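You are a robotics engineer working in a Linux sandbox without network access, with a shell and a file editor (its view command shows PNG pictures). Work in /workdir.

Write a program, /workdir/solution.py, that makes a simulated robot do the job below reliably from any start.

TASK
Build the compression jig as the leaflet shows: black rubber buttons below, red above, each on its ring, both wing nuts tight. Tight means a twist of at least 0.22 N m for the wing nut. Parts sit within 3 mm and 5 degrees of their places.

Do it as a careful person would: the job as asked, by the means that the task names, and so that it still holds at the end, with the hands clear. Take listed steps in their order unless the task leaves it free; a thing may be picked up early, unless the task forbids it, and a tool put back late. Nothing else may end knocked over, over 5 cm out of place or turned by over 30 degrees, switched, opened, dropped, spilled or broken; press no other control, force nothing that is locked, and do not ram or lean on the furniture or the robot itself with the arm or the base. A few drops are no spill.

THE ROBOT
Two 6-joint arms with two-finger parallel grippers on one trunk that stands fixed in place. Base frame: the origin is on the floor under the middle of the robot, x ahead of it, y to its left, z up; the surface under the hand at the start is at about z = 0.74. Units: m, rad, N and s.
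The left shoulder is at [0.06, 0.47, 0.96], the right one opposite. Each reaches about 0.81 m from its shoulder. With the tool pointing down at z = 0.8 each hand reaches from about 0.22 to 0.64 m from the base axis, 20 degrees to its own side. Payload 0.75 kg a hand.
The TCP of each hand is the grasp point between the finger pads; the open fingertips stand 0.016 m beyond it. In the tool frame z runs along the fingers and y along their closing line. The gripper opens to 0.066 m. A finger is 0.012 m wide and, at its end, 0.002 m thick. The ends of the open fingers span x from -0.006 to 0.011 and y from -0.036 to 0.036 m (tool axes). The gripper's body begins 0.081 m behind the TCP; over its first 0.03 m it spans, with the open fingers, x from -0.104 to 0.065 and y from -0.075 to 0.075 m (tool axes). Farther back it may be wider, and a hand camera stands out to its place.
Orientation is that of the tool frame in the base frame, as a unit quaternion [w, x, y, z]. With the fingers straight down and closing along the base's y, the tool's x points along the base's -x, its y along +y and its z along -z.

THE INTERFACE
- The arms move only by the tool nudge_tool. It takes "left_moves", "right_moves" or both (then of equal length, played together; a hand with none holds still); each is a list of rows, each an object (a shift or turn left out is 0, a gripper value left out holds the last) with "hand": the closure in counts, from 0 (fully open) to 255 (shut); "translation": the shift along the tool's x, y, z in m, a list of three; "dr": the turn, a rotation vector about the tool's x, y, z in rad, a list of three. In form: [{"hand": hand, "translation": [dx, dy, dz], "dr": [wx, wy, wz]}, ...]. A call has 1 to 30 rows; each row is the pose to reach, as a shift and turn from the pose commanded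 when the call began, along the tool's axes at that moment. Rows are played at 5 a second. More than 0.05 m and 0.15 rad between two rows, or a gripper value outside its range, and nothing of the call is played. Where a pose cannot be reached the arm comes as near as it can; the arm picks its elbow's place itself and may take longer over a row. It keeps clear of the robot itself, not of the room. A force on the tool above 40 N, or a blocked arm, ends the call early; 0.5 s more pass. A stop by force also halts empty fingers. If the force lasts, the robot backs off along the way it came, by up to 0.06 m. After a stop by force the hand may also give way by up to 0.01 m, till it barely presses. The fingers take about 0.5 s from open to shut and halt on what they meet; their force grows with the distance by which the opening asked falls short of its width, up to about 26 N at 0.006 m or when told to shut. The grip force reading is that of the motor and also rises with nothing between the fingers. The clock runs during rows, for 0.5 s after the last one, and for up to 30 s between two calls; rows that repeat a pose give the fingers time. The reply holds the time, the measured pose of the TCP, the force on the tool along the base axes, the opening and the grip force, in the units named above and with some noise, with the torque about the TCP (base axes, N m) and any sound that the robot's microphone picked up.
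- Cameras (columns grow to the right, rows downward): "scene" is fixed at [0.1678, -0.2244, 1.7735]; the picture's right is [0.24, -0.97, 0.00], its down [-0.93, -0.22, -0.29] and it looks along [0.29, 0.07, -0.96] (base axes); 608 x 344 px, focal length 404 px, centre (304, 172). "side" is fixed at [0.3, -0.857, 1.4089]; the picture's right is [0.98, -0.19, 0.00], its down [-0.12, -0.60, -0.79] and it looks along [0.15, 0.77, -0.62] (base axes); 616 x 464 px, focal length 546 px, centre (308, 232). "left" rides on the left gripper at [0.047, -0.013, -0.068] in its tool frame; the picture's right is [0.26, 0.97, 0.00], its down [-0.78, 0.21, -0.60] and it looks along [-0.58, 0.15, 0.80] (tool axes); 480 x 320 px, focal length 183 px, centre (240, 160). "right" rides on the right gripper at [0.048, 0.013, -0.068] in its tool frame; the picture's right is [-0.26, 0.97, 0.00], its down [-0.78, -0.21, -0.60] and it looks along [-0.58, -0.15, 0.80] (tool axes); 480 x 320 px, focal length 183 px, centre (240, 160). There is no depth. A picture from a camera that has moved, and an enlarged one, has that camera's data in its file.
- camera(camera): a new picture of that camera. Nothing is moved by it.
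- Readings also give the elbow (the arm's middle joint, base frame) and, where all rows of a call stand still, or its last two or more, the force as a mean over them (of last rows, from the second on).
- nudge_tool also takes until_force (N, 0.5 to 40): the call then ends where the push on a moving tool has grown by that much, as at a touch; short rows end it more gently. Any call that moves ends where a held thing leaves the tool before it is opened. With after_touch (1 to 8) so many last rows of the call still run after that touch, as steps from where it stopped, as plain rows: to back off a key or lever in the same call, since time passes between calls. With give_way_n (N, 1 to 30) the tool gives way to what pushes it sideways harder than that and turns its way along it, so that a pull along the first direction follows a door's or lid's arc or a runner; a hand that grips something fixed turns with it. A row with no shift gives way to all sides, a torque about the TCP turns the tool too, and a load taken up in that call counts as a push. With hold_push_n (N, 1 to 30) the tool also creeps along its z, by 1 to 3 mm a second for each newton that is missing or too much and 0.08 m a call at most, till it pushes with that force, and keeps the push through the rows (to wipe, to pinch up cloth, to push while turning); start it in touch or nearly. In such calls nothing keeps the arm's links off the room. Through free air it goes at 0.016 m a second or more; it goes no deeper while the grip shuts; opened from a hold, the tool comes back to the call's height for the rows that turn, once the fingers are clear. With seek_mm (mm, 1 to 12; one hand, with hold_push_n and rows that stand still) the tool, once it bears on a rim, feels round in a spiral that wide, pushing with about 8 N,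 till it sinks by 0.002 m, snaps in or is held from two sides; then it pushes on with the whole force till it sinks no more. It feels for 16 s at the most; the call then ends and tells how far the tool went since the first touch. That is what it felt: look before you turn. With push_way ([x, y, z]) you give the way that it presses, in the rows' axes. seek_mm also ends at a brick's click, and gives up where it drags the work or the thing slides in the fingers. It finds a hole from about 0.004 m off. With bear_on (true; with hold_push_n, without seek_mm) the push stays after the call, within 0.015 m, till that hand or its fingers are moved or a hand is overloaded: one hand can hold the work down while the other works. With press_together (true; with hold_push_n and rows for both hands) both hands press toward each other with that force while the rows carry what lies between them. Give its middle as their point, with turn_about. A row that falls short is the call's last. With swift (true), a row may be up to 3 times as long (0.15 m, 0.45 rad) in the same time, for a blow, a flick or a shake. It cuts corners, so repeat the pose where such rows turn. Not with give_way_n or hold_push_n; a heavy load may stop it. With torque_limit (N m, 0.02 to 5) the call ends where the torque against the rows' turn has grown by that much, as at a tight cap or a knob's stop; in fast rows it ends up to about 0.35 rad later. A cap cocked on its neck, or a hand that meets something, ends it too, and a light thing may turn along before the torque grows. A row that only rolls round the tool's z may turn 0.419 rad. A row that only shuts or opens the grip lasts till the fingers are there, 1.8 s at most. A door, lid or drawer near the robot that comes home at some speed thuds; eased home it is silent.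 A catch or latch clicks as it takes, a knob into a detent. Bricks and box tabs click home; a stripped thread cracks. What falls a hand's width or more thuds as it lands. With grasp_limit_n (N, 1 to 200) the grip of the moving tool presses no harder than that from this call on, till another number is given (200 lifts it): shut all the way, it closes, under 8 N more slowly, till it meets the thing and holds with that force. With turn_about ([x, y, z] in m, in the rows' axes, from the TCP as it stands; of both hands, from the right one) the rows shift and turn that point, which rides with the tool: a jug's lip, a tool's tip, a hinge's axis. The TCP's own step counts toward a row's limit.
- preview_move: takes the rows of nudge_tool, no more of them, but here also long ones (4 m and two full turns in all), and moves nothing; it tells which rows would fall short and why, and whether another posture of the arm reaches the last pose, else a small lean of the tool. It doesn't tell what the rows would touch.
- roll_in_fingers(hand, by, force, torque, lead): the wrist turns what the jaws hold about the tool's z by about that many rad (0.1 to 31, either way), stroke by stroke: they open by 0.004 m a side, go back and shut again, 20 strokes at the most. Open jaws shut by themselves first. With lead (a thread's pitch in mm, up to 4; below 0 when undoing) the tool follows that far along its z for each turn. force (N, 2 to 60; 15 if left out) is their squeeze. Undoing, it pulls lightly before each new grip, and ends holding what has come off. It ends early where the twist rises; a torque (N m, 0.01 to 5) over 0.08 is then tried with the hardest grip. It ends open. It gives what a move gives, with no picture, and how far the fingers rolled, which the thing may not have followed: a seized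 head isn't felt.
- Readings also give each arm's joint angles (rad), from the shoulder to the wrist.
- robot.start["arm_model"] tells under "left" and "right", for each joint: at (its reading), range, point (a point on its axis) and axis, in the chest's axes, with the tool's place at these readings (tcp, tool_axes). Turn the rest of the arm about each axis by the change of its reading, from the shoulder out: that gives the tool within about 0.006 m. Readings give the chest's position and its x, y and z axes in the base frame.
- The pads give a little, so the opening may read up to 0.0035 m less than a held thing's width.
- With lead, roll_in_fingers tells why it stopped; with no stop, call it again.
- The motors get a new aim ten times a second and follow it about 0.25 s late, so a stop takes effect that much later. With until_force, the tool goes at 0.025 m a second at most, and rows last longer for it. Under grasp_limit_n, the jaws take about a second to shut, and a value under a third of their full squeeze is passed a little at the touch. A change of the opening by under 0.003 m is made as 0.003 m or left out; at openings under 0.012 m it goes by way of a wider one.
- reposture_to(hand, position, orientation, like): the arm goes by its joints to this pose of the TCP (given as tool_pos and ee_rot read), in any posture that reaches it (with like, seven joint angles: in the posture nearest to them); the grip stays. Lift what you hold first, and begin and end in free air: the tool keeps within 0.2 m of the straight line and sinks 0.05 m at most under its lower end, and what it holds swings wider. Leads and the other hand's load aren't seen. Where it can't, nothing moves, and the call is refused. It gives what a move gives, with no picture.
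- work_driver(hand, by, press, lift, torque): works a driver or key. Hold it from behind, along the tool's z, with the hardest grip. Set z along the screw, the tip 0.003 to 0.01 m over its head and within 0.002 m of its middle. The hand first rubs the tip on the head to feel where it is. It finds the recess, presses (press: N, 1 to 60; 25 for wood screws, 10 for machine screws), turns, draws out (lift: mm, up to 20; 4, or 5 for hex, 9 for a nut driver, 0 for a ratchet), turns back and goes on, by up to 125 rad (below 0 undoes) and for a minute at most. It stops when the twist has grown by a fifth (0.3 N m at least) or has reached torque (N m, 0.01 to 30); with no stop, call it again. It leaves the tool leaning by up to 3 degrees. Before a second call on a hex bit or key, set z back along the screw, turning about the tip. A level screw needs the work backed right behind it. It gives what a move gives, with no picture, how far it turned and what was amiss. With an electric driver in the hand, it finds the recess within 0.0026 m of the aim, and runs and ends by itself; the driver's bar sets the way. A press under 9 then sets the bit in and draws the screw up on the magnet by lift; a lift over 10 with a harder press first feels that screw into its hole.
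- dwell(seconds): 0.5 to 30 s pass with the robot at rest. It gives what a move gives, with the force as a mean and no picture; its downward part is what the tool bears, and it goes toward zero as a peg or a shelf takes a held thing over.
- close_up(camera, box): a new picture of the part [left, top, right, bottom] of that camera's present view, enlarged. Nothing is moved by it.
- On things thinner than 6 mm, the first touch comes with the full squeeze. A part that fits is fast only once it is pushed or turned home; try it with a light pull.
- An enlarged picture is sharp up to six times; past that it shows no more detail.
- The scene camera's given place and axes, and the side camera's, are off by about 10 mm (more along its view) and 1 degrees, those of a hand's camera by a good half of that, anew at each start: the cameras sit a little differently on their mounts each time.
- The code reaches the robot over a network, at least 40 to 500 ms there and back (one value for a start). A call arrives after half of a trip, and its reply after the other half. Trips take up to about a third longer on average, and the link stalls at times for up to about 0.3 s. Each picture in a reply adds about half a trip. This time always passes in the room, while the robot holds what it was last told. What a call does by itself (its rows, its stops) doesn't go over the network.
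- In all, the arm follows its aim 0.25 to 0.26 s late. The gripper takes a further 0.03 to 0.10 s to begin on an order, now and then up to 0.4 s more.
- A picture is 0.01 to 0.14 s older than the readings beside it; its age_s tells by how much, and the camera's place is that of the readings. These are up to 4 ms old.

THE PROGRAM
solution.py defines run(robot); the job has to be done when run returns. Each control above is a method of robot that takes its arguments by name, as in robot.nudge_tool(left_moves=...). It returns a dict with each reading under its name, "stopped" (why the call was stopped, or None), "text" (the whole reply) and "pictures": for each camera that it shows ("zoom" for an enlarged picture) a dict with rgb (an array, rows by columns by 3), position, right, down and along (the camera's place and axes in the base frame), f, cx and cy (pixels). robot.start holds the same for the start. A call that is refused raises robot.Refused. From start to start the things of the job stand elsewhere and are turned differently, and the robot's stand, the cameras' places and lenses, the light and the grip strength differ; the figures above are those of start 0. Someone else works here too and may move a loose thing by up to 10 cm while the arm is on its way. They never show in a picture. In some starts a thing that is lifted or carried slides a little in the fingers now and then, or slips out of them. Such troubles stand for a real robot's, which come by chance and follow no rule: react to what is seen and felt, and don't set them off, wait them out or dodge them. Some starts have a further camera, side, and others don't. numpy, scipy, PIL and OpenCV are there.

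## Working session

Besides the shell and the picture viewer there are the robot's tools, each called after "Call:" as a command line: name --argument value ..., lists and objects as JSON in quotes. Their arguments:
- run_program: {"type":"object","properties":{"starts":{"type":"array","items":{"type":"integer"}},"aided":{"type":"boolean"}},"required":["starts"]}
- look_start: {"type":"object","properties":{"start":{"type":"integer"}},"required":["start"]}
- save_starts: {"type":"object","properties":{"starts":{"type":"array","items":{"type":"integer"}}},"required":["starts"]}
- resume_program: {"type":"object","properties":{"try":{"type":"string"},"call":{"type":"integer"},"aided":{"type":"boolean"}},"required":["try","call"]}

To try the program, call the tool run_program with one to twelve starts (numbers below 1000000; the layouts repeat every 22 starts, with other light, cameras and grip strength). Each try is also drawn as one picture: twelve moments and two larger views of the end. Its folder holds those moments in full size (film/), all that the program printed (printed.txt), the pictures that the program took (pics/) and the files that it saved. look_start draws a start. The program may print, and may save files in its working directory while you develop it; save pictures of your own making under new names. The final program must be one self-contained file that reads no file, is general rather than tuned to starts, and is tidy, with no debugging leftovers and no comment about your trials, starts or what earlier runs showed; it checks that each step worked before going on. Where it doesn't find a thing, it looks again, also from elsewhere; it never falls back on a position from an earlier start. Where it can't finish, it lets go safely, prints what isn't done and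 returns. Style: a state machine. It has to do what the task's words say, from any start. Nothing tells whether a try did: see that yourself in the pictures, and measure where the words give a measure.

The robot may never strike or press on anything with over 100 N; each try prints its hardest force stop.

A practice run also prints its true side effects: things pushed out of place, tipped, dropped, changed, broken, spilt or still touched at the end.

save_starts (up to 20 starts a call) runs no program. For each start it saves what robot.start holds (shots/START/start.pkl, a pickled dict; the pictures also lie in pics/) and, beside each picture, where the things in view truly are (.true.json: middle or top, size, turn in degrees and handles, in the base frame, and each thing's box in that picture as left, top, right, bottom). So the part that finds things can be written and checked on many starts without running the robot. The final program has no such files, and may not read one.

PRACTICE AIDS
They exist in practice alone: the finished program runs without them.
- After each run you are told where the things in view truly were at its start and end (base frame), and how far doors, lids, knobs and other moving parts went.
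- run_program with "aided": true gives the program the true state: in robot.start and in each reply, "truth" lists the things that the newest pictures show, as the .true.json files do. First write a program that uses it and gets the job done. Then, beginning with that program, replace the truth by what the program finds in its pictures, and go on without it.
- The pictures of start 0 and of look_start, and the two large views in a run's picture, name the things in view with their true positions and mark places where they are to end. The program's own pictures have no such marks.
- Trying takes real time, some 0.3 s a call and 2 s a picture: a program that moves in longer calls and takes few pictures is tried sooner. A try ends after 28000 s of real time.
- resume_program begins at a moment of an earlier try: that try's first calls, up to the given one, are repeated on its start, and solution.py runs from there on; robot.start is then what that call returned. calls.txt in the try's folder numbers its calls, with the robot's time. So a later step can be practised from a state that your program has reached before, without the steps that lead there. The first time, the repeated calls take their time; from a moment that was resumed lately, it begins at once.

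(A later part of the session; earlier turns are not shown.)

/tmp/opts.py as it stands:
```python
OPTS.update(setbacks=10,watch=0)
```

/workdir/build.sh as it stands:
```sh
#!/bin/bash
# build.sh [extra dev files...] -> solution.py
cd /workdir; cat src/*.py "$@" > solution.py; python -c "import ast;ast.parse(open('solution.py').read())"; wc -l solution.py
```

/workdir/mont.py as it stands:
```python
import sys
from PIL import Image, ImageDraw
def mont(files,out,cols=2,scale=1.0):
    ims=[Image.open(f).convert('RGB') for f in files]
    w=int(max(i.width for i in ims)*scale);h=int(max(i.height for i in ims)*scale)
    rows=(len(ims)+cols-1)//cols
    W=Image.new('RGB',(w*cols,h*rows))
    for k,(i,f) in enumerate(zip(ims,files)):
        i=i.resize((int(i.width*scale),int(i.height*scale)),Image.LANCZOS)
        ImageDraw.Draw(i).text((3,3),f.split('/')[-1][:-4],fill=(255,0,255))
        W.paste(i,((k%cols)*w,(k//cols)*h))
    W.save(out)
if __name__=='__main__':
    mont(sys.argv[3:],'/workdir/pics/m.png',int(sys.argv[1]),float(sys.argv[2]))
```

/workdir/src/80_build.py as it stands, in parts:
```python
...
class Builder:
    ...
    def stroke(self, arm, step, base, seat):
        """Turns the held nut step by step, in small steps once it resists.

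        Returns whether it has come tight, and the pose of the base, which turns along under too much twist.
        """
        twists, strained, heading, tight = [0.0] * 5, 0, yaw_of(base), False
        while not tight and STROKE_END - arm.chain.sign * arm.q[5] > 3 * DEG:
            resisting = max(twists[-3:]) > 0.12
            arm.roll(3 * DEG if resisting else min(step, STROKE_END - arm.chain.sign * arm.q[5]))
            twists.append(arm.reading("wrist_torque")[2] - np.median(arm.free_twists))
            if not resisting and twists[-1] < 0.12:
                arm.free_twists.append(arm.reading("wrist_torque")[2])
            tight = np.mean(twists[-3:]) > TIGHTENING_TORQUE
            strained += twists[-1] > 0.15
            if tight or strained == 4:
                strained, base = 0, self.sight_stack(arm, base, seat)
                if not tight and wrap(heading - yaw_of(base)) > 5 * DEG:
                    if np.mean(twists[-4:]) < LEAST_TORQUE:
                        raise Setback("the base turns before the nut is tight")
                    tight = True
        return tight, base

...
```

```bash
cd /workdir && sed -i 's/        return tight, base$/        return bool(tight), base/' src/80_build.py && cat dev/mk.sh && ls runs/028_start26/ | grep snap | tail -5 && grep -n "SCREW" runs/028_start26/trace.txt | head; cat src/60_plan.py
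```

```text
#!/bin/bash
# mk.sh "setbacks=2,built=5" [run_dir call]
cd /workdir; echo "OPTS.update($1)" > /tmp/opts.py
if [ -n "$2" ]; then python - "$2" "$3" >> /tmp/opts.py <<'P'
import sys,base64,zlib
print("OPTS.update(call=%d,snap=%r)"%(int(sys.argv[2]),base64.b64encode(zlib.compress(open('runs/%s/snap%04d.pkl'%(sys.argv[1],int(sys.argv[2])),'rb').read())).decode()))
P
fi
./build.sh dev/trace.py $EXTRA /tmp/opts.py; python -m pyflakes solution.py 2>/dev/null | head
snap0447.pkl
snap0474.pkl
snap0501.pkl
snap0546.pkl
snap0616.pkl
405:1049 #616 SCREW


# ---------------------------------------------------------------- planning how to hold and move a part

LEAN_STEP = 5 * DEG
LEANS = np.arange(-11, 8) * LEAN_STEP
REGRASP_COST = 3.0


def finger_points(opening):
    """Points on the lower parts of both fingers, in the tool's frame."""
    return np.array([(x, side * (opening / MM / 2 + y), 15.05 - back)
                     for back in (0, 3, 7, 12, 18, 26, 36, 48, 62)
                     for x in np.linspace(-1.6 - 0.363 * back, 8.4 + 0.191 * back, 3)
                     for y in (0.44 + 0.1 * back, 2 + 0.462 * back) for side in (1, -1)]) * MM


def body_points(side):
    """Points on the gripper's body, its camera and the wrist, in the tool's frame."""
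    across = np.linspace(-75, 75, 11)
    body = [(x, y, -81) for x in np.linspace(-104, 65, 12) for y in across]
    rear = [(x, y, z) for x, z in ((-118, -111), (-118, -140), (65, -111)) for y in across]
    lens = NOMINAL_MOUNT[side][:3, 3] + np.array([4.5, 0, -6]) * MM
    camera = lens + 12 * MM * np.vstack([UP, unit(headings(60)[..., 0] + UP), headings(90)[..., 0]])
    return np.vstack([np.array(body + rear) * MM, camera, circle(-0.2 * UP, 0.045, 1)[::2, :3]])


class Grip:
    """A way to hold a kind of part (lengths in mm, angles in degrees).

    The fingers close along the part's direction `closing`, or across its axis if that is None, and always level.
    Their tips go `sink` below the part's point `at`, or up to `give` less where something is in the way.
    They must not point along `shun`, where they would reach across the rest of the part.
    The part may be let go up to `tip` degrees off a pose of rest, and then drops into it.
    A grip that `rights` its part takes it lying on its side, and puts it down nearly upright.
    A ring that is held `aside` is taken by its wall, with the corner of one leaning finger in its hole.
    """

    def __init__(self, width, force, sink, give, tip, closing=None, reference=2, at=(0, 0, 0), shun=(0, 0, 0), slant=8,
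                 play=4.5, gap=0.8, press=0.0, middle=3.4, corner=4.5, aside=0.0,
                 two_faced=True, seats=True, rights=False, cost=0.0):
        self.width, self.opening = width * MM, min(width + 2 * play, 62) * MM
        self.sink, self.give, self.gap, self.at = sink * MM, give * MM, gap * MM, np.array(at) * MM
        self.force, self.tip, self.slant, self.shun = force, tip * DEG, slant * DEG, np.array(shun, float)
        self.closing, self.reference, self.middle, self.corner = closing, reference, middle * MM, corner * MM
        self.period, self.seats, self.rights, self.cost = PI if two_faced else 2 * PI, seats, rights, cost
        self.fingers, self.press, self.aside = finger_points(self.opening), press * MM, aside * MM

    def angle(self, held):
        """How far the part is pitched in the fingers; held is its pose in the tool's frame."""
        return wrap(np.arctan2(held[..., 0, self.reference], -held[..., 2, self.reference]), self.period)

    def settled(self, held):
        """The pose in the tool's frame to which the shutting fingers bring a part."""
        if self.closing is None:
            now, then = held[:3, 2], unit(held[:3, 2] * [1, 0, 1])
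        else:
            now = unit(held[:3, :3] @ self.closing)
            then = np.array([0, np.sign(now[1]), 0])
        turned = rot_exp(np.cross(now, then)) @ held[:3, :3]
        return pose(carry(held, self.at) * [1, 0, 1] + [0, self.aside, 0] - turned @ self.at, turned)

    def candidates(self, poses, leans):
        """Tool poses for a part at each of these poses, and the number of the pose that each is for."""
        if self.closing is None:
            axes = poses[:, :3, 2]
            downhill = np.where(lean_of(poses) > self.slant / 2, np.arctan2(axes[:, 1], axes[:, 0]), 0)
            yaws = downhill[:, None] + np.arange(24) * 15 * DEG
            fitting = abs(spin(2, yaws)[..., 1] @ axes[:, :, None])[..., 0] < np.sin(self.slant)
        else:
            axes = poses[:, :3, :3] @ self.closing
            yaws = np.arctan2(axes[:, 1], axes[:, 0])[:, None] + [PI / 2, -PI / 2]
            fitting = np.repeat(abs(axes[:, 2:]) < np.sin(self.slant), 2, axis=1)
        leans = leans[abs(leans) > 27 * DEG] if self.aside else leans
        which = np.repeat(np.nonzero(fitting)[0], len(leans))
        leans, yaws = (grid.ravel() for grid in np.meshgrid(leans, yaws[fitting]))
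        R = spin(2, yaws) @ spin(1, leans) @ DOWN
        along = self.middle - self.corner * np.clip(np.sin(leans) / 0.45, -1, 1)
        contact = np.stack(np.broadcast_arrays(along, self.aside, FINGERTIP[2]), -1)
        corner_drop = 5 * MM * abs(np.sin(leans)) + (along - FINGERTIP[0]) * np.sin(leans)
        places = carry(poses[which], self.at[None])[:, 0] - (R @ contact[..., None])[..., 0]
        allowed = (poses[which, :3, :3] @ self.shun * R[..., 2]).sum(1) < 0.2
        return pose(places + UP * (corner_drop - self.sink)[:, None], R)[allowed], which[allowed]

    def rightings(self, shape):
        """For each pitch in the fingers: its angle, the cost, and the tool's pose relative to the upright part.

        The part is tilted, just enough for the hand to clear the board, and drops upright when it is let go.
        """
        helds = inv(self.candidates(pose(R=LYING[None]), LEANS)[0]) @ pose(R=LYING)
        tilts = np.arange(0, 36, 3) * DEG
        parts = pose(R=rot_exp((tilts[:, None, None] * headings(10)[..., 0]).reshape(-1, 3)))
        floor = shape.corners[:, 2].min()
        parts[:, 2, 3] = floor - carry(parts, shape.corners)[..., 2].min(1)
        body, found = np.vstack([body_points("left"), body_points("right")]), []
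        for held in helds:
            tools = parts @ inv(held)
            room, drop = (carry(tools, points)[..., 2].min(1) - floor for points in (body, self.fingers))
            cost = (lean_of(parts) / (20 * DEG)) ** 2 + np.maximum(4 - room / (4 * MM), 0) + np.maximum(2 - drop / MM, 0)
            if cost.min() < 5:
                found.append((self.angle(held), cost.min(), tools[cost.argmin()]))
        return map(np.array, zip(*found))

    def rate(self, arm, tools, relief, lift):
        """The cost of each tool pose, infinite if it is out of reach or blocked, and the poses raised clear."""
        cost, tools = np.full(len(tools), np.inf), tools.copy()
        q, high = arm.chain.inverse(tools), arm.chain.inverse(shifted(tools, UP * lift))
        good = arm.reaches(q, 0.08) & arm.reaches(high, 0.04) & (abs(q[:, 5] - high[:, 5]) < 1)
        q, fingers = q[good], carry(tools[good], self.fingers)
        rise = np.maximum(self.gap - relief.clearance(fingers), 0)
        crowded = np.clip(self.gap - rise - relief.clearance(fingers, coarse=True), 0, 5 * MM)
        room = rise + relief.clearance(carry(tools[good], body_points(arm.side)), coarse=True)
        bend = np.minimum(q[:, 2], high[good, 2]) - ELBOW_BEND
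        cost[good] = np.where(
            (rise <= self.give) & (room > 4 * MM),
            self.cost + (lean_of(tools[good]) / (30 * DEG)) ** 2 + rise / min(self.give, 3 * MM) * (self.sink > 0) + crowded / (8 * MM)
            + np.maximum(1.5 - room / (12 * MM), 0) + 2.5 * np.maximum(0.55 - bend, 0)
            + 0.3 * q[:, 3] ** 2 + 0.04 * q[:, 5] ** 2 + 2 * np.maximum(abs(q[:, 5]) - 2.5, 0)
            + 15 * np.maximum(q[:, 1] - JOINT_HIGH[1] + 0.12, 0), np.inf)
        tools[good, 2, 3] += rise
        return cost, tools


BUTTON_GRIP = Grip(29, 14, sink=5.3, give=4.3, tip=50)
GRIPS = {
    "black": [BUTTON_GRIP], "red": [BUTTON_GRIP],
    "spacer": [Grip(22, 18, sink=3.8, give=4.5, tip=50, play=4),
               *[Grip(7.6, 18, sink=-1.6, give=1.6, tip=30, play=2.5, gap=0, press=1.5, aside=7.6 * s, seats=False, cost=8.0)
                 for s in (1, -1)]],
    "washer": [Grip(23, 18, sink=2.2, give=1.8, tip=15, play=4)],
    "plate": [Grip(50, 200, sink=6.5, give=4, tip=0, closing=(0, 1, 0), two_faced=False)],
    "nut": [Grip(16, 15, sink=2, give=1.5, tip=10, closing=(0, 1, 0), at=(0, 0, -5), middle=0.8, play=6,
                 two_faced=False),
            Grip(40, 6, sink=8.5, give=5, tip=5, closing=(1, 0, 0), at=(0, 0, 2), slant=22, gap=-0.5, press=3,
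                 two_faced=False, seats=False, rights=True, cost=4.0),
            *[Grip(11.5, 15, sink=6, give=5, tip=5, closing=(0.82, 0, -0.57 * s), at=(15 * s, 0, 3),
                   shun=(0.57 * s, 0, 0.82), slant=23, play=3.5, press=1.7, corner=2.5,
                   two_faced=False, seats=False, rights=True)
              for s in (1, -1)],
            Grip(11, 15, sink=1.5, give=2, tip=20, closing=(0, 0, 1), reference=0, at=(0, 0, -5), slant=15, play=4,
                 two_faced=False, seats=False, cost=1.0),
            *[Grip(15, 15, sink=2.5, give=3, tip=50, closing=(0, 0, 1), reference=0, at=(15 * s, 0, 0.9), shun=(s, 0, 0),
                   slant=20, two_faced=False, seats=False, cost=6.0)
              for s in (1, -1)]]}
TABLE_SIZE = 2, max(map(len, GRIPS.values())), round(2 * PI / LEAN_STEP)
STUD_GRIP = Grip(8, 200, sink=0, give=45, tip=0, play=9, gap=9, corner=0)


class Holds:
    """All the workable ways for the arms to hold a part at some poses; arrays with one entry for each way."""

    def __init__(self, arms, kind, poses, relief, lift=45 * MM, seating=False, righting=False):
        columns = []
        for number, grip in enumerate(GRIPS[kind]):
            if seating and not grip.seats:
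                continue
            if kind == "nut" and not grip.seats:
                usable = np.flatnonzero(poses[:, 2, 2] < 0.9)
                tools, which = grip.candidates(poses[usable], LEANS)
                which = usable[which]
            else:
                tools, which = grip.candidates(poses, np.zeros(1) if seating and kind == "nut" else LEANS)
            angles = grip.angle(np.swapaxes(tools[:, :3, :3], 1, 2) @ poses[which, :3, :3])
            ways = [(tools, which, angles, 0.0)]
            if righting and grip.rights:
                upright = np.flatnonzero(poses[:, 2, 2] > 0.9)
                for angle, cost, tool in zip(*grip.rightings(SHAPES[kind])):
                    ways.append((poses[upright] @ tool, upright, np.full(len(upright), angle),
                                 cost - 0.8 * (lean_of(tool) / (30 * DEG)) ** 2))
            for tools, which, angles, extra in ways:
                for index, arm in enumerate(arms):
                    cost, raised = grip.rate(arm, tools, relief, lift)
                    rows = (cost + extra, raised, which, angles, np.full(len(cost), index), np.full(len(cost), number))
                    columns.append([row[np.isfinite(cost)] for row in rows])
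        self.cost, self.tools, self.which, self.angle, self.arm, self.grip = map(np.concatenate, zip(*columns))
        self.key = self.arm, self.grip, np.round(self.angle / LEAN_STEP).astype(int)

    def table(self, extra=0.0):
        """The least cost for each arm, grip and pitch in the fingers."""
        least = np.full(TABLE_SIZE, np.inf)
        np.minimum.at(least, self.key, self.cost + extra)
        return least


def tipping_cost(angle, grip):
    return np.where(abs(angle) < grip.tip + 0.6 * LEAN_STEP, (angle / (25 * DEG)) ** 2, np.inf)


class Route:
    """How to get one kind of part to a goal: at once, or by way of rests on the board where it is gripped anew.

    With no goal, any rest will do.
    """

    def __init__(self, arms, bench, kind, goal, chance, keep_out=(), ignore=()):
        self.arms, self.bench, self.kind, self.goal, self.chance = arms, bench, kind, goal, chance
        self.grips, relief = GRIPS[kind], bench.relief(without=ignore if len(ignore) == 1 else ())
        self.poses = self.rest_poses(Relief(bench.furniture() + [bench.base] + bench.loose + list(keep_out)))
        self.rests = Holds(arms, kind, self.poses, relief, righting=True)
        self.to_go = np.full(TABLE_SIZE, np.inf)
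        self.value = 2.0 * (lean_of(self.poses) > 1)
        if goal is None:
            self.to_go = self.by_rest()
            return
        goals = goal[None] @ pose(R=headings(15, 180) if kind == "nut" else np.eye(3)[None])
        lift = 45 * MM if kind in BUTTONS else BASE_TOP + (STUD_TOP + 25) * MM - goal[2, 3]
        self.ends = Holds(arms, kind, goals, relief, lift, seating=True)
        self.to_go = self.ends.table()
        for _ in range(3):
            self.value = np.full(len(self.poses), np.inf)
            np.minimum.at(self.value, self.rests.which, self.rests.cost + self.to_go[self.rests.key])
            self.to_go = np.minimum(self.to_go, self.by_rest())

    def rest_poses(self, relief):
        """Poses of rest on free spots all over the board."""
        room = cv2.distanceTransform((abs(relief.fine - BOARD_TOP) < MM).astype(np.uint8), cv2.DIST_L2, 5) * MM
        free = np.argwhere(room[::4, ::4] > min(SHAPES[self.kind].radius + 14 * MM, 70 * MM)) * 4
        spots = list(free[self.chance.integers(len(free), size=1)]) if len(free) else []
        apart = np.full(len(free), np.inf)
        while 0 < len(spots) < 30:
            apart = np.minimum(apart, norm(free - spots[-1], axis=1))
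            spots.append(free[apart.argmax()])
        turns = {"nut": [*headings(30), *headings(30) @ LYING], "plate": headings(30, 180)}
        poses = np.array([laid(self.kind, R, spot * MM + Relief.CORNER, BOARD_TOP)
                          for spot in spots for R in turns.get(self.kind, [np.eye(3)])]).reshape(-1, 4, 4)
        if self.kind == "plate":
            rim = BOARD_RIM.outline(UP, 40 * MM)[:, [1, 0, 2]] * [0.09, 0.03, 0] / [*BOARD_HALF[::-1], 1]
            poses = poses[(abs(relief.under(carry(poses, rim), coarse=True) - BOARD_TOP) < MM).all(1)]
        return poses

    def by_rest(self):
        """The cost to go for a part in the hand that is first put down."""
        table = self.rests.table(REGRASP_COST + self.value[self.rests.which])
        for number, grip in enumerate(self.grips):
            table[:, number] = np.min([np.roll(table[:, number], k, -1) + tipping_cost(k * LEAN_STEP, grip)
                                       for k in range(-10, 11)], axis=0)
        return table

    def turning_cost(self, holds):
        """Prefers holds that leave each hand turned much as it is."""
        now = np.array([arm.tool for arm in self.arms])[holds.arm]
        return 0.04 * norm(now[:, :3, :3] - holds.tools[:, :3, :3], axis=(1, 2))

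    def pick(self, thing, failed=(), ready=None):
        """The cost, arm, grip and tool pose of the best way to pick a thing up.

        Ways that failed are avoided, and those near the pose of an arm that stands ready are preferred.
        """
        holds = Holds(self.arms, self.kind, thing.pose[None], self.bench.relief(without=[thing]))
        cost = holds.cost + self.to_go[holds.key] + self.turning_cost(holds)
        if ready:
            near = norm(holds.tools[:, :3, :3] - ready.tool[:3, :3], axis=(1, 2)) < 0.5
            cost -= 0.7 * near * (holds.arm == self.arms.index(ready))
        for tool in failed:
            cost += 1.5 * (norm(holds.tools - tool, axis=(1, 2)) < 0.5) * (norm(thing.place - tool[:3, 3]) < 0.04)
        if not np.isfinite(cost).any():
            return np.inf, None, None, None
        best = cost.argmin()
        return cost[best], self.arms[holds.arm[best]], self.grips[holds.grip[best]], holds.tools[best]

    def put(self, arm, grip, held, seating):
        """The tool pose in which to let go of a held part, and its pose of rest, or None if that is the goal."""
        choices = []
        for holds in [self.rests] + ([self.ends] if seating and self.goal is not None else []):
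            off = wrap(holds.angle - grip.angle(held), grip.period)
            if holds is self.rests:
                cost = (holds.cost + REGRASP_COST + self.value[holds.which].clip(None, 50)
                        + np.minimum(tipping_cost(off, grip), 20 + abs(off) / DEG))
            else:
                cost = holds.cost + np.where(abs(off) < 9 * DEG, (off / (4 * DEG)) ** 2, np.inf)
            cost[(holds.arm != self.arms.index(arm)) | (holds.grip != self.grips.index(grip))] = np.inf
            if np.isfinite(cost).any():
                best = (cost + self.turning_cost(holds)).argmin()
                rest = self.poses[holds.which[best]] if holds is self.rests else None
                choices.append((cost[best], len(choices), holds.tools[best], rest))
        if not choices:
            raise Setback(f"there is nowhere to put the {self.kind} as it is held")
        return min(choices)[2:]


# ---------------------------------------------------------------- planning where to slide the base

def state_of(base):
    return np.array([base[0, 3], base[1, 3], yaw_of(base)])


def base_at(states):
    return pose(np.concatenate([states[..., :2], np.full_like(states[..., :1], BASE_TOP)], -1), spin(2, states[..., 2]))


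def direction(angle):
    return np.stack([np.cos(angle), np.sin(angle)], -1)


def dragged(states, ends, shifts, trail):
    """States (x, y, yaw) of the base after one stud (end 1 or -1) is drawn straight; it follows like a trailer."""
    ahead = states[..., 2] + PI * (ends < 0)
    hitch = states[..., :2] + STUD_X * MM * direction(ahead) + shifts
    off = wrap(ahead - np.arctan2(shifts[..., 1], shifts[..., 0]))
    turn = 2 * np.arctan(np.tan(off / 2) * np.exp(-norm(shifts, axis=-1) / trail)) - off
    return np.concatenate([hitch - STUD_X * MM * direction(ahead + turn), (states[..., 2] + turn)[..., None]], -1)


class Site:
    """Judges places for the base by the arms' reach, and plans drags that bring it to a good one."""

    TRAILS = (0.15, 0.11, 0.22)

    def __init__(self, arms, bench):
        self.bench, self.start = bench, state_of(bench.base.pose)
        self.shoulders = np.array([arm.chain.shoulder[:2] for arm in arms])
        self.nut_shoulder, self.plate_shoulder = self.nearest("peg"), self.nearest("risers")
        self.fixed = np.array([(*carry(t.pose, [x * MM, 0, 0])[:2], radius * MM) for t in bench.fixtures
                               for x, radius in {"risers": [(x, 29) for x in range(-66, 67, 22)],
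                                                 "peg": [(0, 13)]}.get(t.kind, ())]).reshape(-1, 3)
        self.movable = [thing for thing in bench.loose if thing.kind not in STANDS]
        self.discs = np.array([(*t.place[:2], t.shape.radius) for t in self.movable]).reshape(-1, 3)

    def nearest(self, kind):
        places = [t.place[:2] for t in self.bench.fixtures if t.kind == kind] or [self.start[:2]]
        return self.shoulders[norm(self.shoulders - np.mean(places, 0), axis=1).argmin()]

    def overhang(self, states):
        local = carry(inv(self.bench.board.pose), base_at(states)[..., :3, 3])
        return (abs(local[..., :2]) - BOARD_HALF).max(-1)

    def shortfall(self, states):
        """By how much (m) the base is too far for turning the nuts or lowering the plates, or too near an edge."""
        axis = direction(states[..., 2])
        studs = [states[..., :2] + axis * x * MM for x in STUDS]
        wrists = [states[..., :2] + axis * lean for lean in (-0.05, 0.05)]
        return np.max([*[norm(stud - self.nut_shoulder, axis=-1) - 0.578 for stud in studs],
                       *[BEAM_FRONT + 0.075 - stud[..., 0] for stud in studs],
                       np.minimum(*[norm(wrist - self.plate_shoulder, axis=-1) for wrist in wrists]) - 0.585,
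                       self.overhang(states) + 0.03], axis=0)

    @staticmethod
    def gaps(states, discs):
        """Distances from the base's slab to discs (x, y, radius)."""
        offsets, axis = discs[:, :2] - states[..., None, :2], direction(states[..., None, 2])
        along, across = (offsets * axis).sum(-1), offsets[..., 0] * axis[..., 1] - offsets[..., 1] * axis[..., 0]
        return np.hypot(np.maximum(abs(along) - 0.095, 0), np.maximum(abs(across) - 0.035, 0)) - discs[:, 2]

    def sweep(self, ends, shifts, trail):
        """States along plans of drags: plan, drag, moment."""
        states, moments = np.tile(self.start, (len(ends), 1)), []
        for k in range(ends.shape[1]):
            moments.append(dragged(states[:, None], ends[:, k, None],
                                   shifts[:, k, None] * np.linspace(0, 1, 7)[:, None], trail))
            states = moments[-1][:, -1]
        return np.stack(moments, 1)

    def cost(self, ends, shifts):
        swept = np.stack([self.sweep(ends, shifts, trail) for trail in self.TRAILS], 3)
        wanted = np.minimum(self.gaps(self.start, self.fixed) - 2 * MM, 12 * MM)
        scrape = np.maximum(wanted - self.gaps(swept, self.fixed).min((1, 2, 3)), 0).sum(-1)
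        in_the_way = (self.gaps(swept, self.discs).min((1, 2, 3)) < 8 * MM).sum(-1)
        edge = np.maximum(self.overhang(swept).max((1, 2, 3)) - max(self.overhang(self.start) + 3 * MM, -0.025), 0)
        states = swept[:, :, [0, -1], 0]
        ahead = direction(states[..., 2]) * ends[..., None, None]
        hitches = states[..., :2] + ahead * STUD_X * MM
        reach = norm(hitches[..., None, :] - self.shoulders, axis=-1).max(2).min(-1)
        pushing = np.maximum(-(ahead[:, :, 0] * unit(shifts)).sum(-1) - 0.2, 0)
        return (150 * np.maximum(self.shortfall(states[:, -1, -1]) + 10 * MM, 0) + 600 * (scrape + edge)
                + 1.2 * in_the_way + (1 + 4 * norm(shifts, axis=-1) + 6 * pushing
                                      + 8 * np.maximum(reach - 0.58, 0) + 100 * np.maximum(reach - 0.66, 0)).sum(1))

    def plans(self, chance):
        """Plans of one to three drags, the best first: ends, shifts and the states that the base goes through."""
        found = []
        for count in (1, 2, 3):
            ends, shifts = chance.choice([-1, 1], (900, count)), chance.normal(0, 0.08, (900, count, 2))
            for scatter in (0.04, 0.025, 0.015, 0.01, 0.005, 0.003):
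                best = np.repeat(self.cost(ends, shifts).argsort()[:25], 16)
                noise = chance.normal(0, scatter, (len(best), count, 2))
                noise[::16] = 0
                ends, shifts = ends[best], shifts[best] + noise
            cost = self.cost(ends, shifts)
            found += [(cost[k], ends[k], shifts[k]) for k in cost.argsort()[:40:10]]
        return [(ends, shifts, np.vstack([self.sweep(ends[None], shifts[None], t).reshape(-1, 3) for t in self.TRAILS]))
                for _, ends, shifts in sorted(found, key=lambda plan: plan[0])]

    def in_the_way(self, states):
        return [t for t, gap in zip(self.movable, self.gaps(states, self.discs).min(0)) if gap < 8 * MM]

    def stud_hold(self, arms, end, shift):
        """The arm and tool pose with which a stud can be gripped and drawn all the way, or None."""
        first = base_at(self.start) @ pose([end * STUD_X * MM, 0, 0])
        tools, totals = STUD_GRIP.candidates(first[None], LEANS)[0], []
        reliefs = []
        for share in (0, 0.5, 1):
            base = Thing("base", base_at(dragged(self.start, end, share * shift, self.TRAILS[0])))
            stack = [Thing(seat.kind, base.pose @ seat.pose) for seat in self.bench.built]
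            reliefs.append((share, Relief(self.bench.furniture() + self.bench.loose + [base] + stack)))
        for arm in arms:
            raised = STUD_GRIP.rate(arm, tools, reliefs[0][1], 75 * MM)[1]
            cost = sum(STUD_GRIP.rate(arm, shifted(raised, np.r_[share * shift, 0]), relief, 75 * MM)[0]
                       for share, relief in reliefs)
            rolls = [arm.chain.inverse(shifted(raised, np.r_[share * shift, 0]))[:, 5] for share in (0, 1)]
            cost += 1.5 * abs(raised[:, :2, 0] @ unit(shift)) + np.where(abs(rolls[0] - rolls[1]) < 2, 0, np.inf)
            totals.append((cost.min(), len(totals), arm, raised[cost.argmin()]))
        return min(totals)[2:] if np.isfinite(min(totals)[0]) else None
```

```bash
cd /workdir && for s in 24 37; do echo == $s; grep -v "^ *\(nudge\|move\)" runs/028_start$s/trace.txt | cut -c1-190 | tail -32; done
```

```text
== 24
 930 #524 RECOVER
 934 #526 SURVEY
 939 #534    survey 9 [('spacer', [674.0, -104.0, 745.0], 0), ('nut', [595.0, -396.0, 760.0], 85)] base [419.1 -54.2 128. ]
 939 #534 CHOOSE spacer
 939 #534 FETCH
 954 #536    loose spacer trust0.77 [ 674.2 -101.5  742.9] err[ 8.2 13.5 -2.1] tilt47/0
 954 #536 !! SETBACK no way is found to pick up the spacer
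 954 #536 RECOVER
 958 #538 SURVEY
 965 #546    survey 9 [('spacer', [334.0, 248.0, 751.0], 74), ('nut', [594.0, -396.0, 760.0], 85), ('nut', [590.0, -408.0, 760.0], 85)] base [419.1 -54.3 128. ]
 965 #546 CHOOSE spacer
 965 #546 FETCH
 977 #548 !! SETBACK the spacer is not where it was
 977 #548    loose spacer trust0.43 [338.3 254.8 750.8] notruth
 977 #548 RECOVER
 982 #550 SURVEY
 986 #558    survey 9 [('spacer', [674.0, -104.0, 745.0], 0), ('nut', [594.0, -396.0, 760.0], 85)] base [419.1 -54.3 128. ]
 986 #558 CHOOSE spacer
 986 #558 FETCH
1001 #560    loose spacer trust0.73 [ 668.3 -103.3  749.4] err[ 2.3 11.7  4.4] tilt46/0
1001 #560 !! SETBACK no way is found to pick up the spacer
1001 #560 RECOVER
1005 #562 SURVEY
1012 #570    survey 9 [('spacer', [338.0, 205.0, 763.0], 74), ('nut', [594.0, -396.0, 760.0], 85), ('nut', [621.0, -331.0, 760.0], 84)] base [419.1 -54.3 128. ]
1012 #570 CHOOSE spacer
1012 #570 FETCH
1025 #572 !! SETBACK the spacer is not where it was
1025 #572    loose spacer trust0.44 [326.1 193.1 751.4] notruth
1025 #572 RECOVER
1025 #572 STOPPED BY OPTS
1025 #573    FINAL bra[-193,-171,-19] bra[-70,0,25] bla[-36,1,6] bla[35,-1,6] bla[0,0,6] pre[-1,1,16] bra[70,0,5] bra[-71,-1,5] red[-96,91,-6] red[209,-215,-6] red[6,62,-6] pre[50,-272,2] th
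1025 #573 END cpu 83
== 37
1067 #645    loose nut trust0.82 [668.8 -71.9 750. ] notruth
1067 #645    take nut right grip 3 lean-45 q [ 0.5  1.2  0.7  0.7  0.6 -1. ]
1072 #647    settled [ 0.4  0.2  1.   0.3  0.4 -0.2]
1075 #649    settled [ 0.7  0.3  0.6  0.5 -0.3 -0. ]
1077 #651    shut w0.0 miss [ 0.9 -0.1 -0.9]
1077 #651 !! SETBACK the fingers have missed the nut
1077 #651 RECOVER
1082 #653 SURVEY
1088 #661    survey 1 [('nut', [680.0, -67.0, 749.0], 89)] base [374.5 -61.  -31.8]
1088 #661 CHOOSE nut
1088 #661 FETCH
1102 #663    loose nut trust0.81 [678.4 -67.3 747. ] notruth
1102 #663 !! SETBACK no way is found to pick up the nut
1102 #663 RECOVER
1106 #665 SURVEY
1112 #673    survey 1 [('nut', [680.0, -67.0, 749.0], 90)] base [374.5 -61.  -31.8]
1112 #673 CHOOSE nut
1112 #673 FETCH
1126 #675    loose nut trust0.81 [676.6 -69.  749.6] notruth
1129 #677    loose nut trust0.83 [676.  -69.2 748.3] notruth
1129 #677 !! SETBACK no way is found to pick up the nut
1129 #677 RECOVER
1133 #679 SURVEY
1139 #687    survey 1 [('nut', [355.0, 250.0, 759.0], 69)] base [374.5 -61.  -31.8]
1139 #687 CHOOSE nut
1139 #687 FETCH
1151 #689 !! SETBACK the nut is not where it was
1151 #689    loose nut trust0.41 [351.7 248.7 760.6] notruth
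1151 #689 RECOVER
1151 #689 STOPPED BY OPTS
1151 #690    FINAL bra[-69,0,5] bra[70,-1,25] bla[-36,-1,6] bla[0,1,6] bla[36,0,6] pre[0,0,16] bra[70,0,5] bra[-69,0,25] red[1,-1,26] red[36,-1,26] red[-35,0,26] pre[1,-1,37] thi[71,-2,43] t
1151 #690 END cpu 104
```

```bash
cd /workdir && dev/mk.sh "setbacks=10,watch=0" 028_start26 616 && ls runs/028_start24/ | grep loose | tail -8; ls runs/028_start37 | grep loose | tail -8; ls runs/028_start40 | grep loose | tail -12; ls runs/028_start41 | grep loose | tail -12
```

```text
2461 solution.py
s0488_loose_spacer.jpg
s0500_loose_spacer.jpg
s0512_loose_spacer.jpg
s0524_loose_spacer.jpg
s0536_loose_spacer.jpg
s0548_loose_spacer.jpg
s0560_loose_spacer.jpg
s0572_loose_spacer.jpg
s0612_loose_nut.jpg
s0624_loose_nut.jpg
s0626_loose_nut.jpg
s0645_loose_nut.jpg
s0663_loose_nut.jpg
s0675_loose_nut.jpg
s0677_loose_nut.jpg
s0689_loose_nut.jpg
s0323_loose_spacer.jpg
s0335_loose_spacer.jpg
s0347_loose_spacer.jpg
s0359_loose_spacer.jpg
s0371_loose_spacer.jpg
s0383_loose_spacer.jpg
s0395_loose_spacer.jpg
s0407_loose_spacer.jpg
s0419_loose_spacer.jpg
s0421_loose_spacer.jpg
s0423_loose_spacer.jpg
s0425_loose_spacer.jpg
s0458_loose_washer.jpg
s0482_loose_washer.jpg
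s0500_loose_washer.jpg
s0527_loose_nut.jpg
s0547_loose_nut.jpg
s0559_loose_nut.jpg
s0572_loose_nut.jpg
s0593_loose_nut.jpg
s0606_loose_nut.jpg
s0619_loose_nut.jpg
s0631_loose_nut.jpg
s0644_loose_nut.jpg
```

Call:
resume_program --try "028_start26" --call 616 --aided true

```text
start 26: the program ran to its end; ended at 1677 s after 417 calls; force stops 0; side effects: none; picture: runs/029_start26/film.png
truly, at the start (base frame, m): compression jig base middle [0.558, -0.015, 0.79], turned -174.0 degrees; brass spacer middle [0.364, 0.124, 0.757], turned -93.0 degrees; brass spacer middle [0.397, 0.24, 0.757], turned -95.0 degrees; black rubber button middle [0.429, 0.035, 0.758], turned -85.0 degrees; black rubber button middle [0.475, -0.339, 0.758], turned 12.0 degrees; black rubber button middle [0.634, -0.196, 0.758], turned -130.0 degrees; pressure plate middle [0.515, 0.24, 0.766], turned -90.0 degrees; brass spacer middle [0.45, 0.211, 0.757], turned 71.0 degrees; brass spacer middle [0.451, 0.346, 0.757], turned -24.0 degrees; red rubber button middle [0.392, -0.125, 0.758], turned 24.0 degrees; red rubber button middle [0.359, -0.066, 0.758], turned -179.0 degrees; red rubber button middle [0.552, -0.302, 0.758], turned -90.0 degrees; pressure plate middle [0.6, 0.24, 0.766], turned -90.0 degrees; thick washer middle [0.58, -0.15, 0.762], turned -90.0 degrees; thick washer middle [0.58, -0.21, 0.762], turned -90.0 degrees; wing nut middle [0.534, -0.172, 0.76], turned -44.0 degrees
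truly, at the end (base frame, m): compression jig base middle [0.363, -0.055, 0.79], turned 165.0 degrees; brass spacer middle [0.295, -0.037, 0.789], turned -107.0 degrees; brass spacer middle [0.43, -0.073, 0.769], turned -137.0 degrees; black rubber button middle [0.328, -0.045, 0.77], turned -66.0 degrees; black rubber button middle [0.362, -0.054, 0.77], turned 32.0 degrees; black rubber button middle [0.396, -0.064, 0.77], turned -141.0 degrees; pressure plate middle [0.363, -0.055, 0.8], turned 165.0 degrees; brass spacer middle [0.43, -0.074, 0.789], turned 41.0 degrees; brass spacer middle [0.296, -0.037, 0.769], turned -64.0 degrees; red rubber button middle [0.363, -0.054, 0.79], turned 13.0 degrees; red rubber button middle [0.328, -0.046, 0.79], turned 169.0 degrees; red rubber button middle [0.397, -0.067, 0.79], turned -102.0 degrees; pressure plate middle [0.363, -0.055, 0.78], turned -15.0 degrees; thick washer middle [0.43, -0.073, 0.806], turned -92.0 degrees; thick washer middle [0.295, -0.036, 0.806], turned -71.0 degrees; wing nut middle [0.295, -0.036, 0.818], turned 167.0 degrees
the jig is built and both wing nuts are tight
```

```bash
cd /workdir; grep -n "tight\|SCREW\|FINAL\|stack\|SETBACK" runs/029_start26/trace.txt | cut -c1-200 | tail -30; for s in 40 41; do echo == $s; grep -n "SETBACK" runs/028_start$s/trace.txt | head -4; done; python mont.py 4 0.5 runs/028_start24/s0524_loose_spacer.jpg runs/028_start24/s0536_loose_spacer.jpg runs/028_start24/s0560_loose_spacer.jpg runs/028_start37/s0645_loose_nut.jpg runs/028_start37/s0663_loose_nut.jpg runs/028_start37/s0677_loose_nut.jpg runs/028_start40/s0323_loose_spacer.jpg runs/028_start40/s0335_loose_spacer.jpg runs/028_start40/s0347_loose_spacer.jpg runs/028_start41/s0547_loose_nut.jpg runs/028_start41/s0572_loose_nut.jpg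 runs/028_start41/s0631_loose_nut.jpg
```

```text
2:   0 #616 SCREW
3:1054 #618    stack plate trust0.94 turn 0.4 err[5.6 3.9] yaw0.0
71:1268 #746 SCREW
72:1272 #748    stack plate trust0.93 turn -2.3 err[5.1 4.1] yaw-0.3
149:1476 #874 SCREW
150:1480 #876    stack plate trust0.82 turn 0.2 err[4.7 3.4] yaw-0.1
168:1510 #899 SCREW
169:1514 #901    stack plate trust0.88 turn -0.9 err[4.7 2.7] yaw0.1
186:1539 #921 SCREW
187:1543 #923    stack plate trust0.85 turn -0.0 err[4.6 3. ] yaw0.1
208:1570 #947    stack plate trust0.84 turn -0.3 err[5.7 3. ] yaw-0.2
213:1574 #952    stack plate trust0.92 turn -0.3 err[5.7 3. ] yaw-0.5
218:1578 #957    stack plate trust0.94 turn -0.2 err[5.6 3.1] yaw0.3
223:1583 #962    stack plate trust0.93 turn 0.0 err[5.7 3.4] yaw0.3
228:1588 #967    stack plate trust0.94 turn -0.7 err[5.8 3.3] yaw0.7
230:1591 #969 SCREW
231:1596 #971    stack plate trust0.92 turn -0.5 err[4.9 2.7] yaw0.1
241:1612 #984    stack plate trust0.91 turn -2.8 err[4.5 3.5] yaw0.4
243:1615 #986 SCREW
244:1617 #988    stack plate trust0.92 turn -0.0 err[4.8 3.5] yaw0.4
257:1636 #1004    stack plate trust0.91 turn -0.4 err[4.7 3.1] yaw-0.1
260:1638 #1007    stack plate trust0.91 turn -1.6 err[4.9 3.3] yaw0.3
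262:1642 #1009 SCREW
263:1645 #1011    stack plate trust0.92 turn 0.1 err[5.1 2.6] yaw0.4
278:1666 #1029    stack plate trust0.89 turn -1.6 err[5.  2.9] yaw-0.2
281:1676 #1033    FINAL bra[70,0,25] bra[-69,0,5] bla[36,-1,6] bla[1,-1,6] bla[-34,0,6] pre[0,0,36] bra[-70,1,25] bra[69,0,5] red[0,-1,26] red[36,0,26] red[-36,3,26] pre[0,0,16] thi[-69,0,42] thi[71,-
== 40
183: 541 #296 !! SETBACK the left arm was stopped: stopped in row 7 (left hand): the held thing left the tool; the commanded pose is now the measured one
189: 566 #309 !! SETBACK the spacer is not where it was
197: 594 #323 !! SETBACK the spacer is not where it was
204: 616 #335 !! SETBACK the spacer is not where it was
== 41
196: 505 #308 !! SETBACK the red is not where it was
318: 786 #487 !! SETBACK the right arm was stopped: stopped in row 6 (right hand): the held thing left the tool; the commanded pose is now the measured one
347: 862 #535 !! SETBACK the fingers have missed the nut
354: 889 #547 !! SETBACK no way is found to pick up the nut
```

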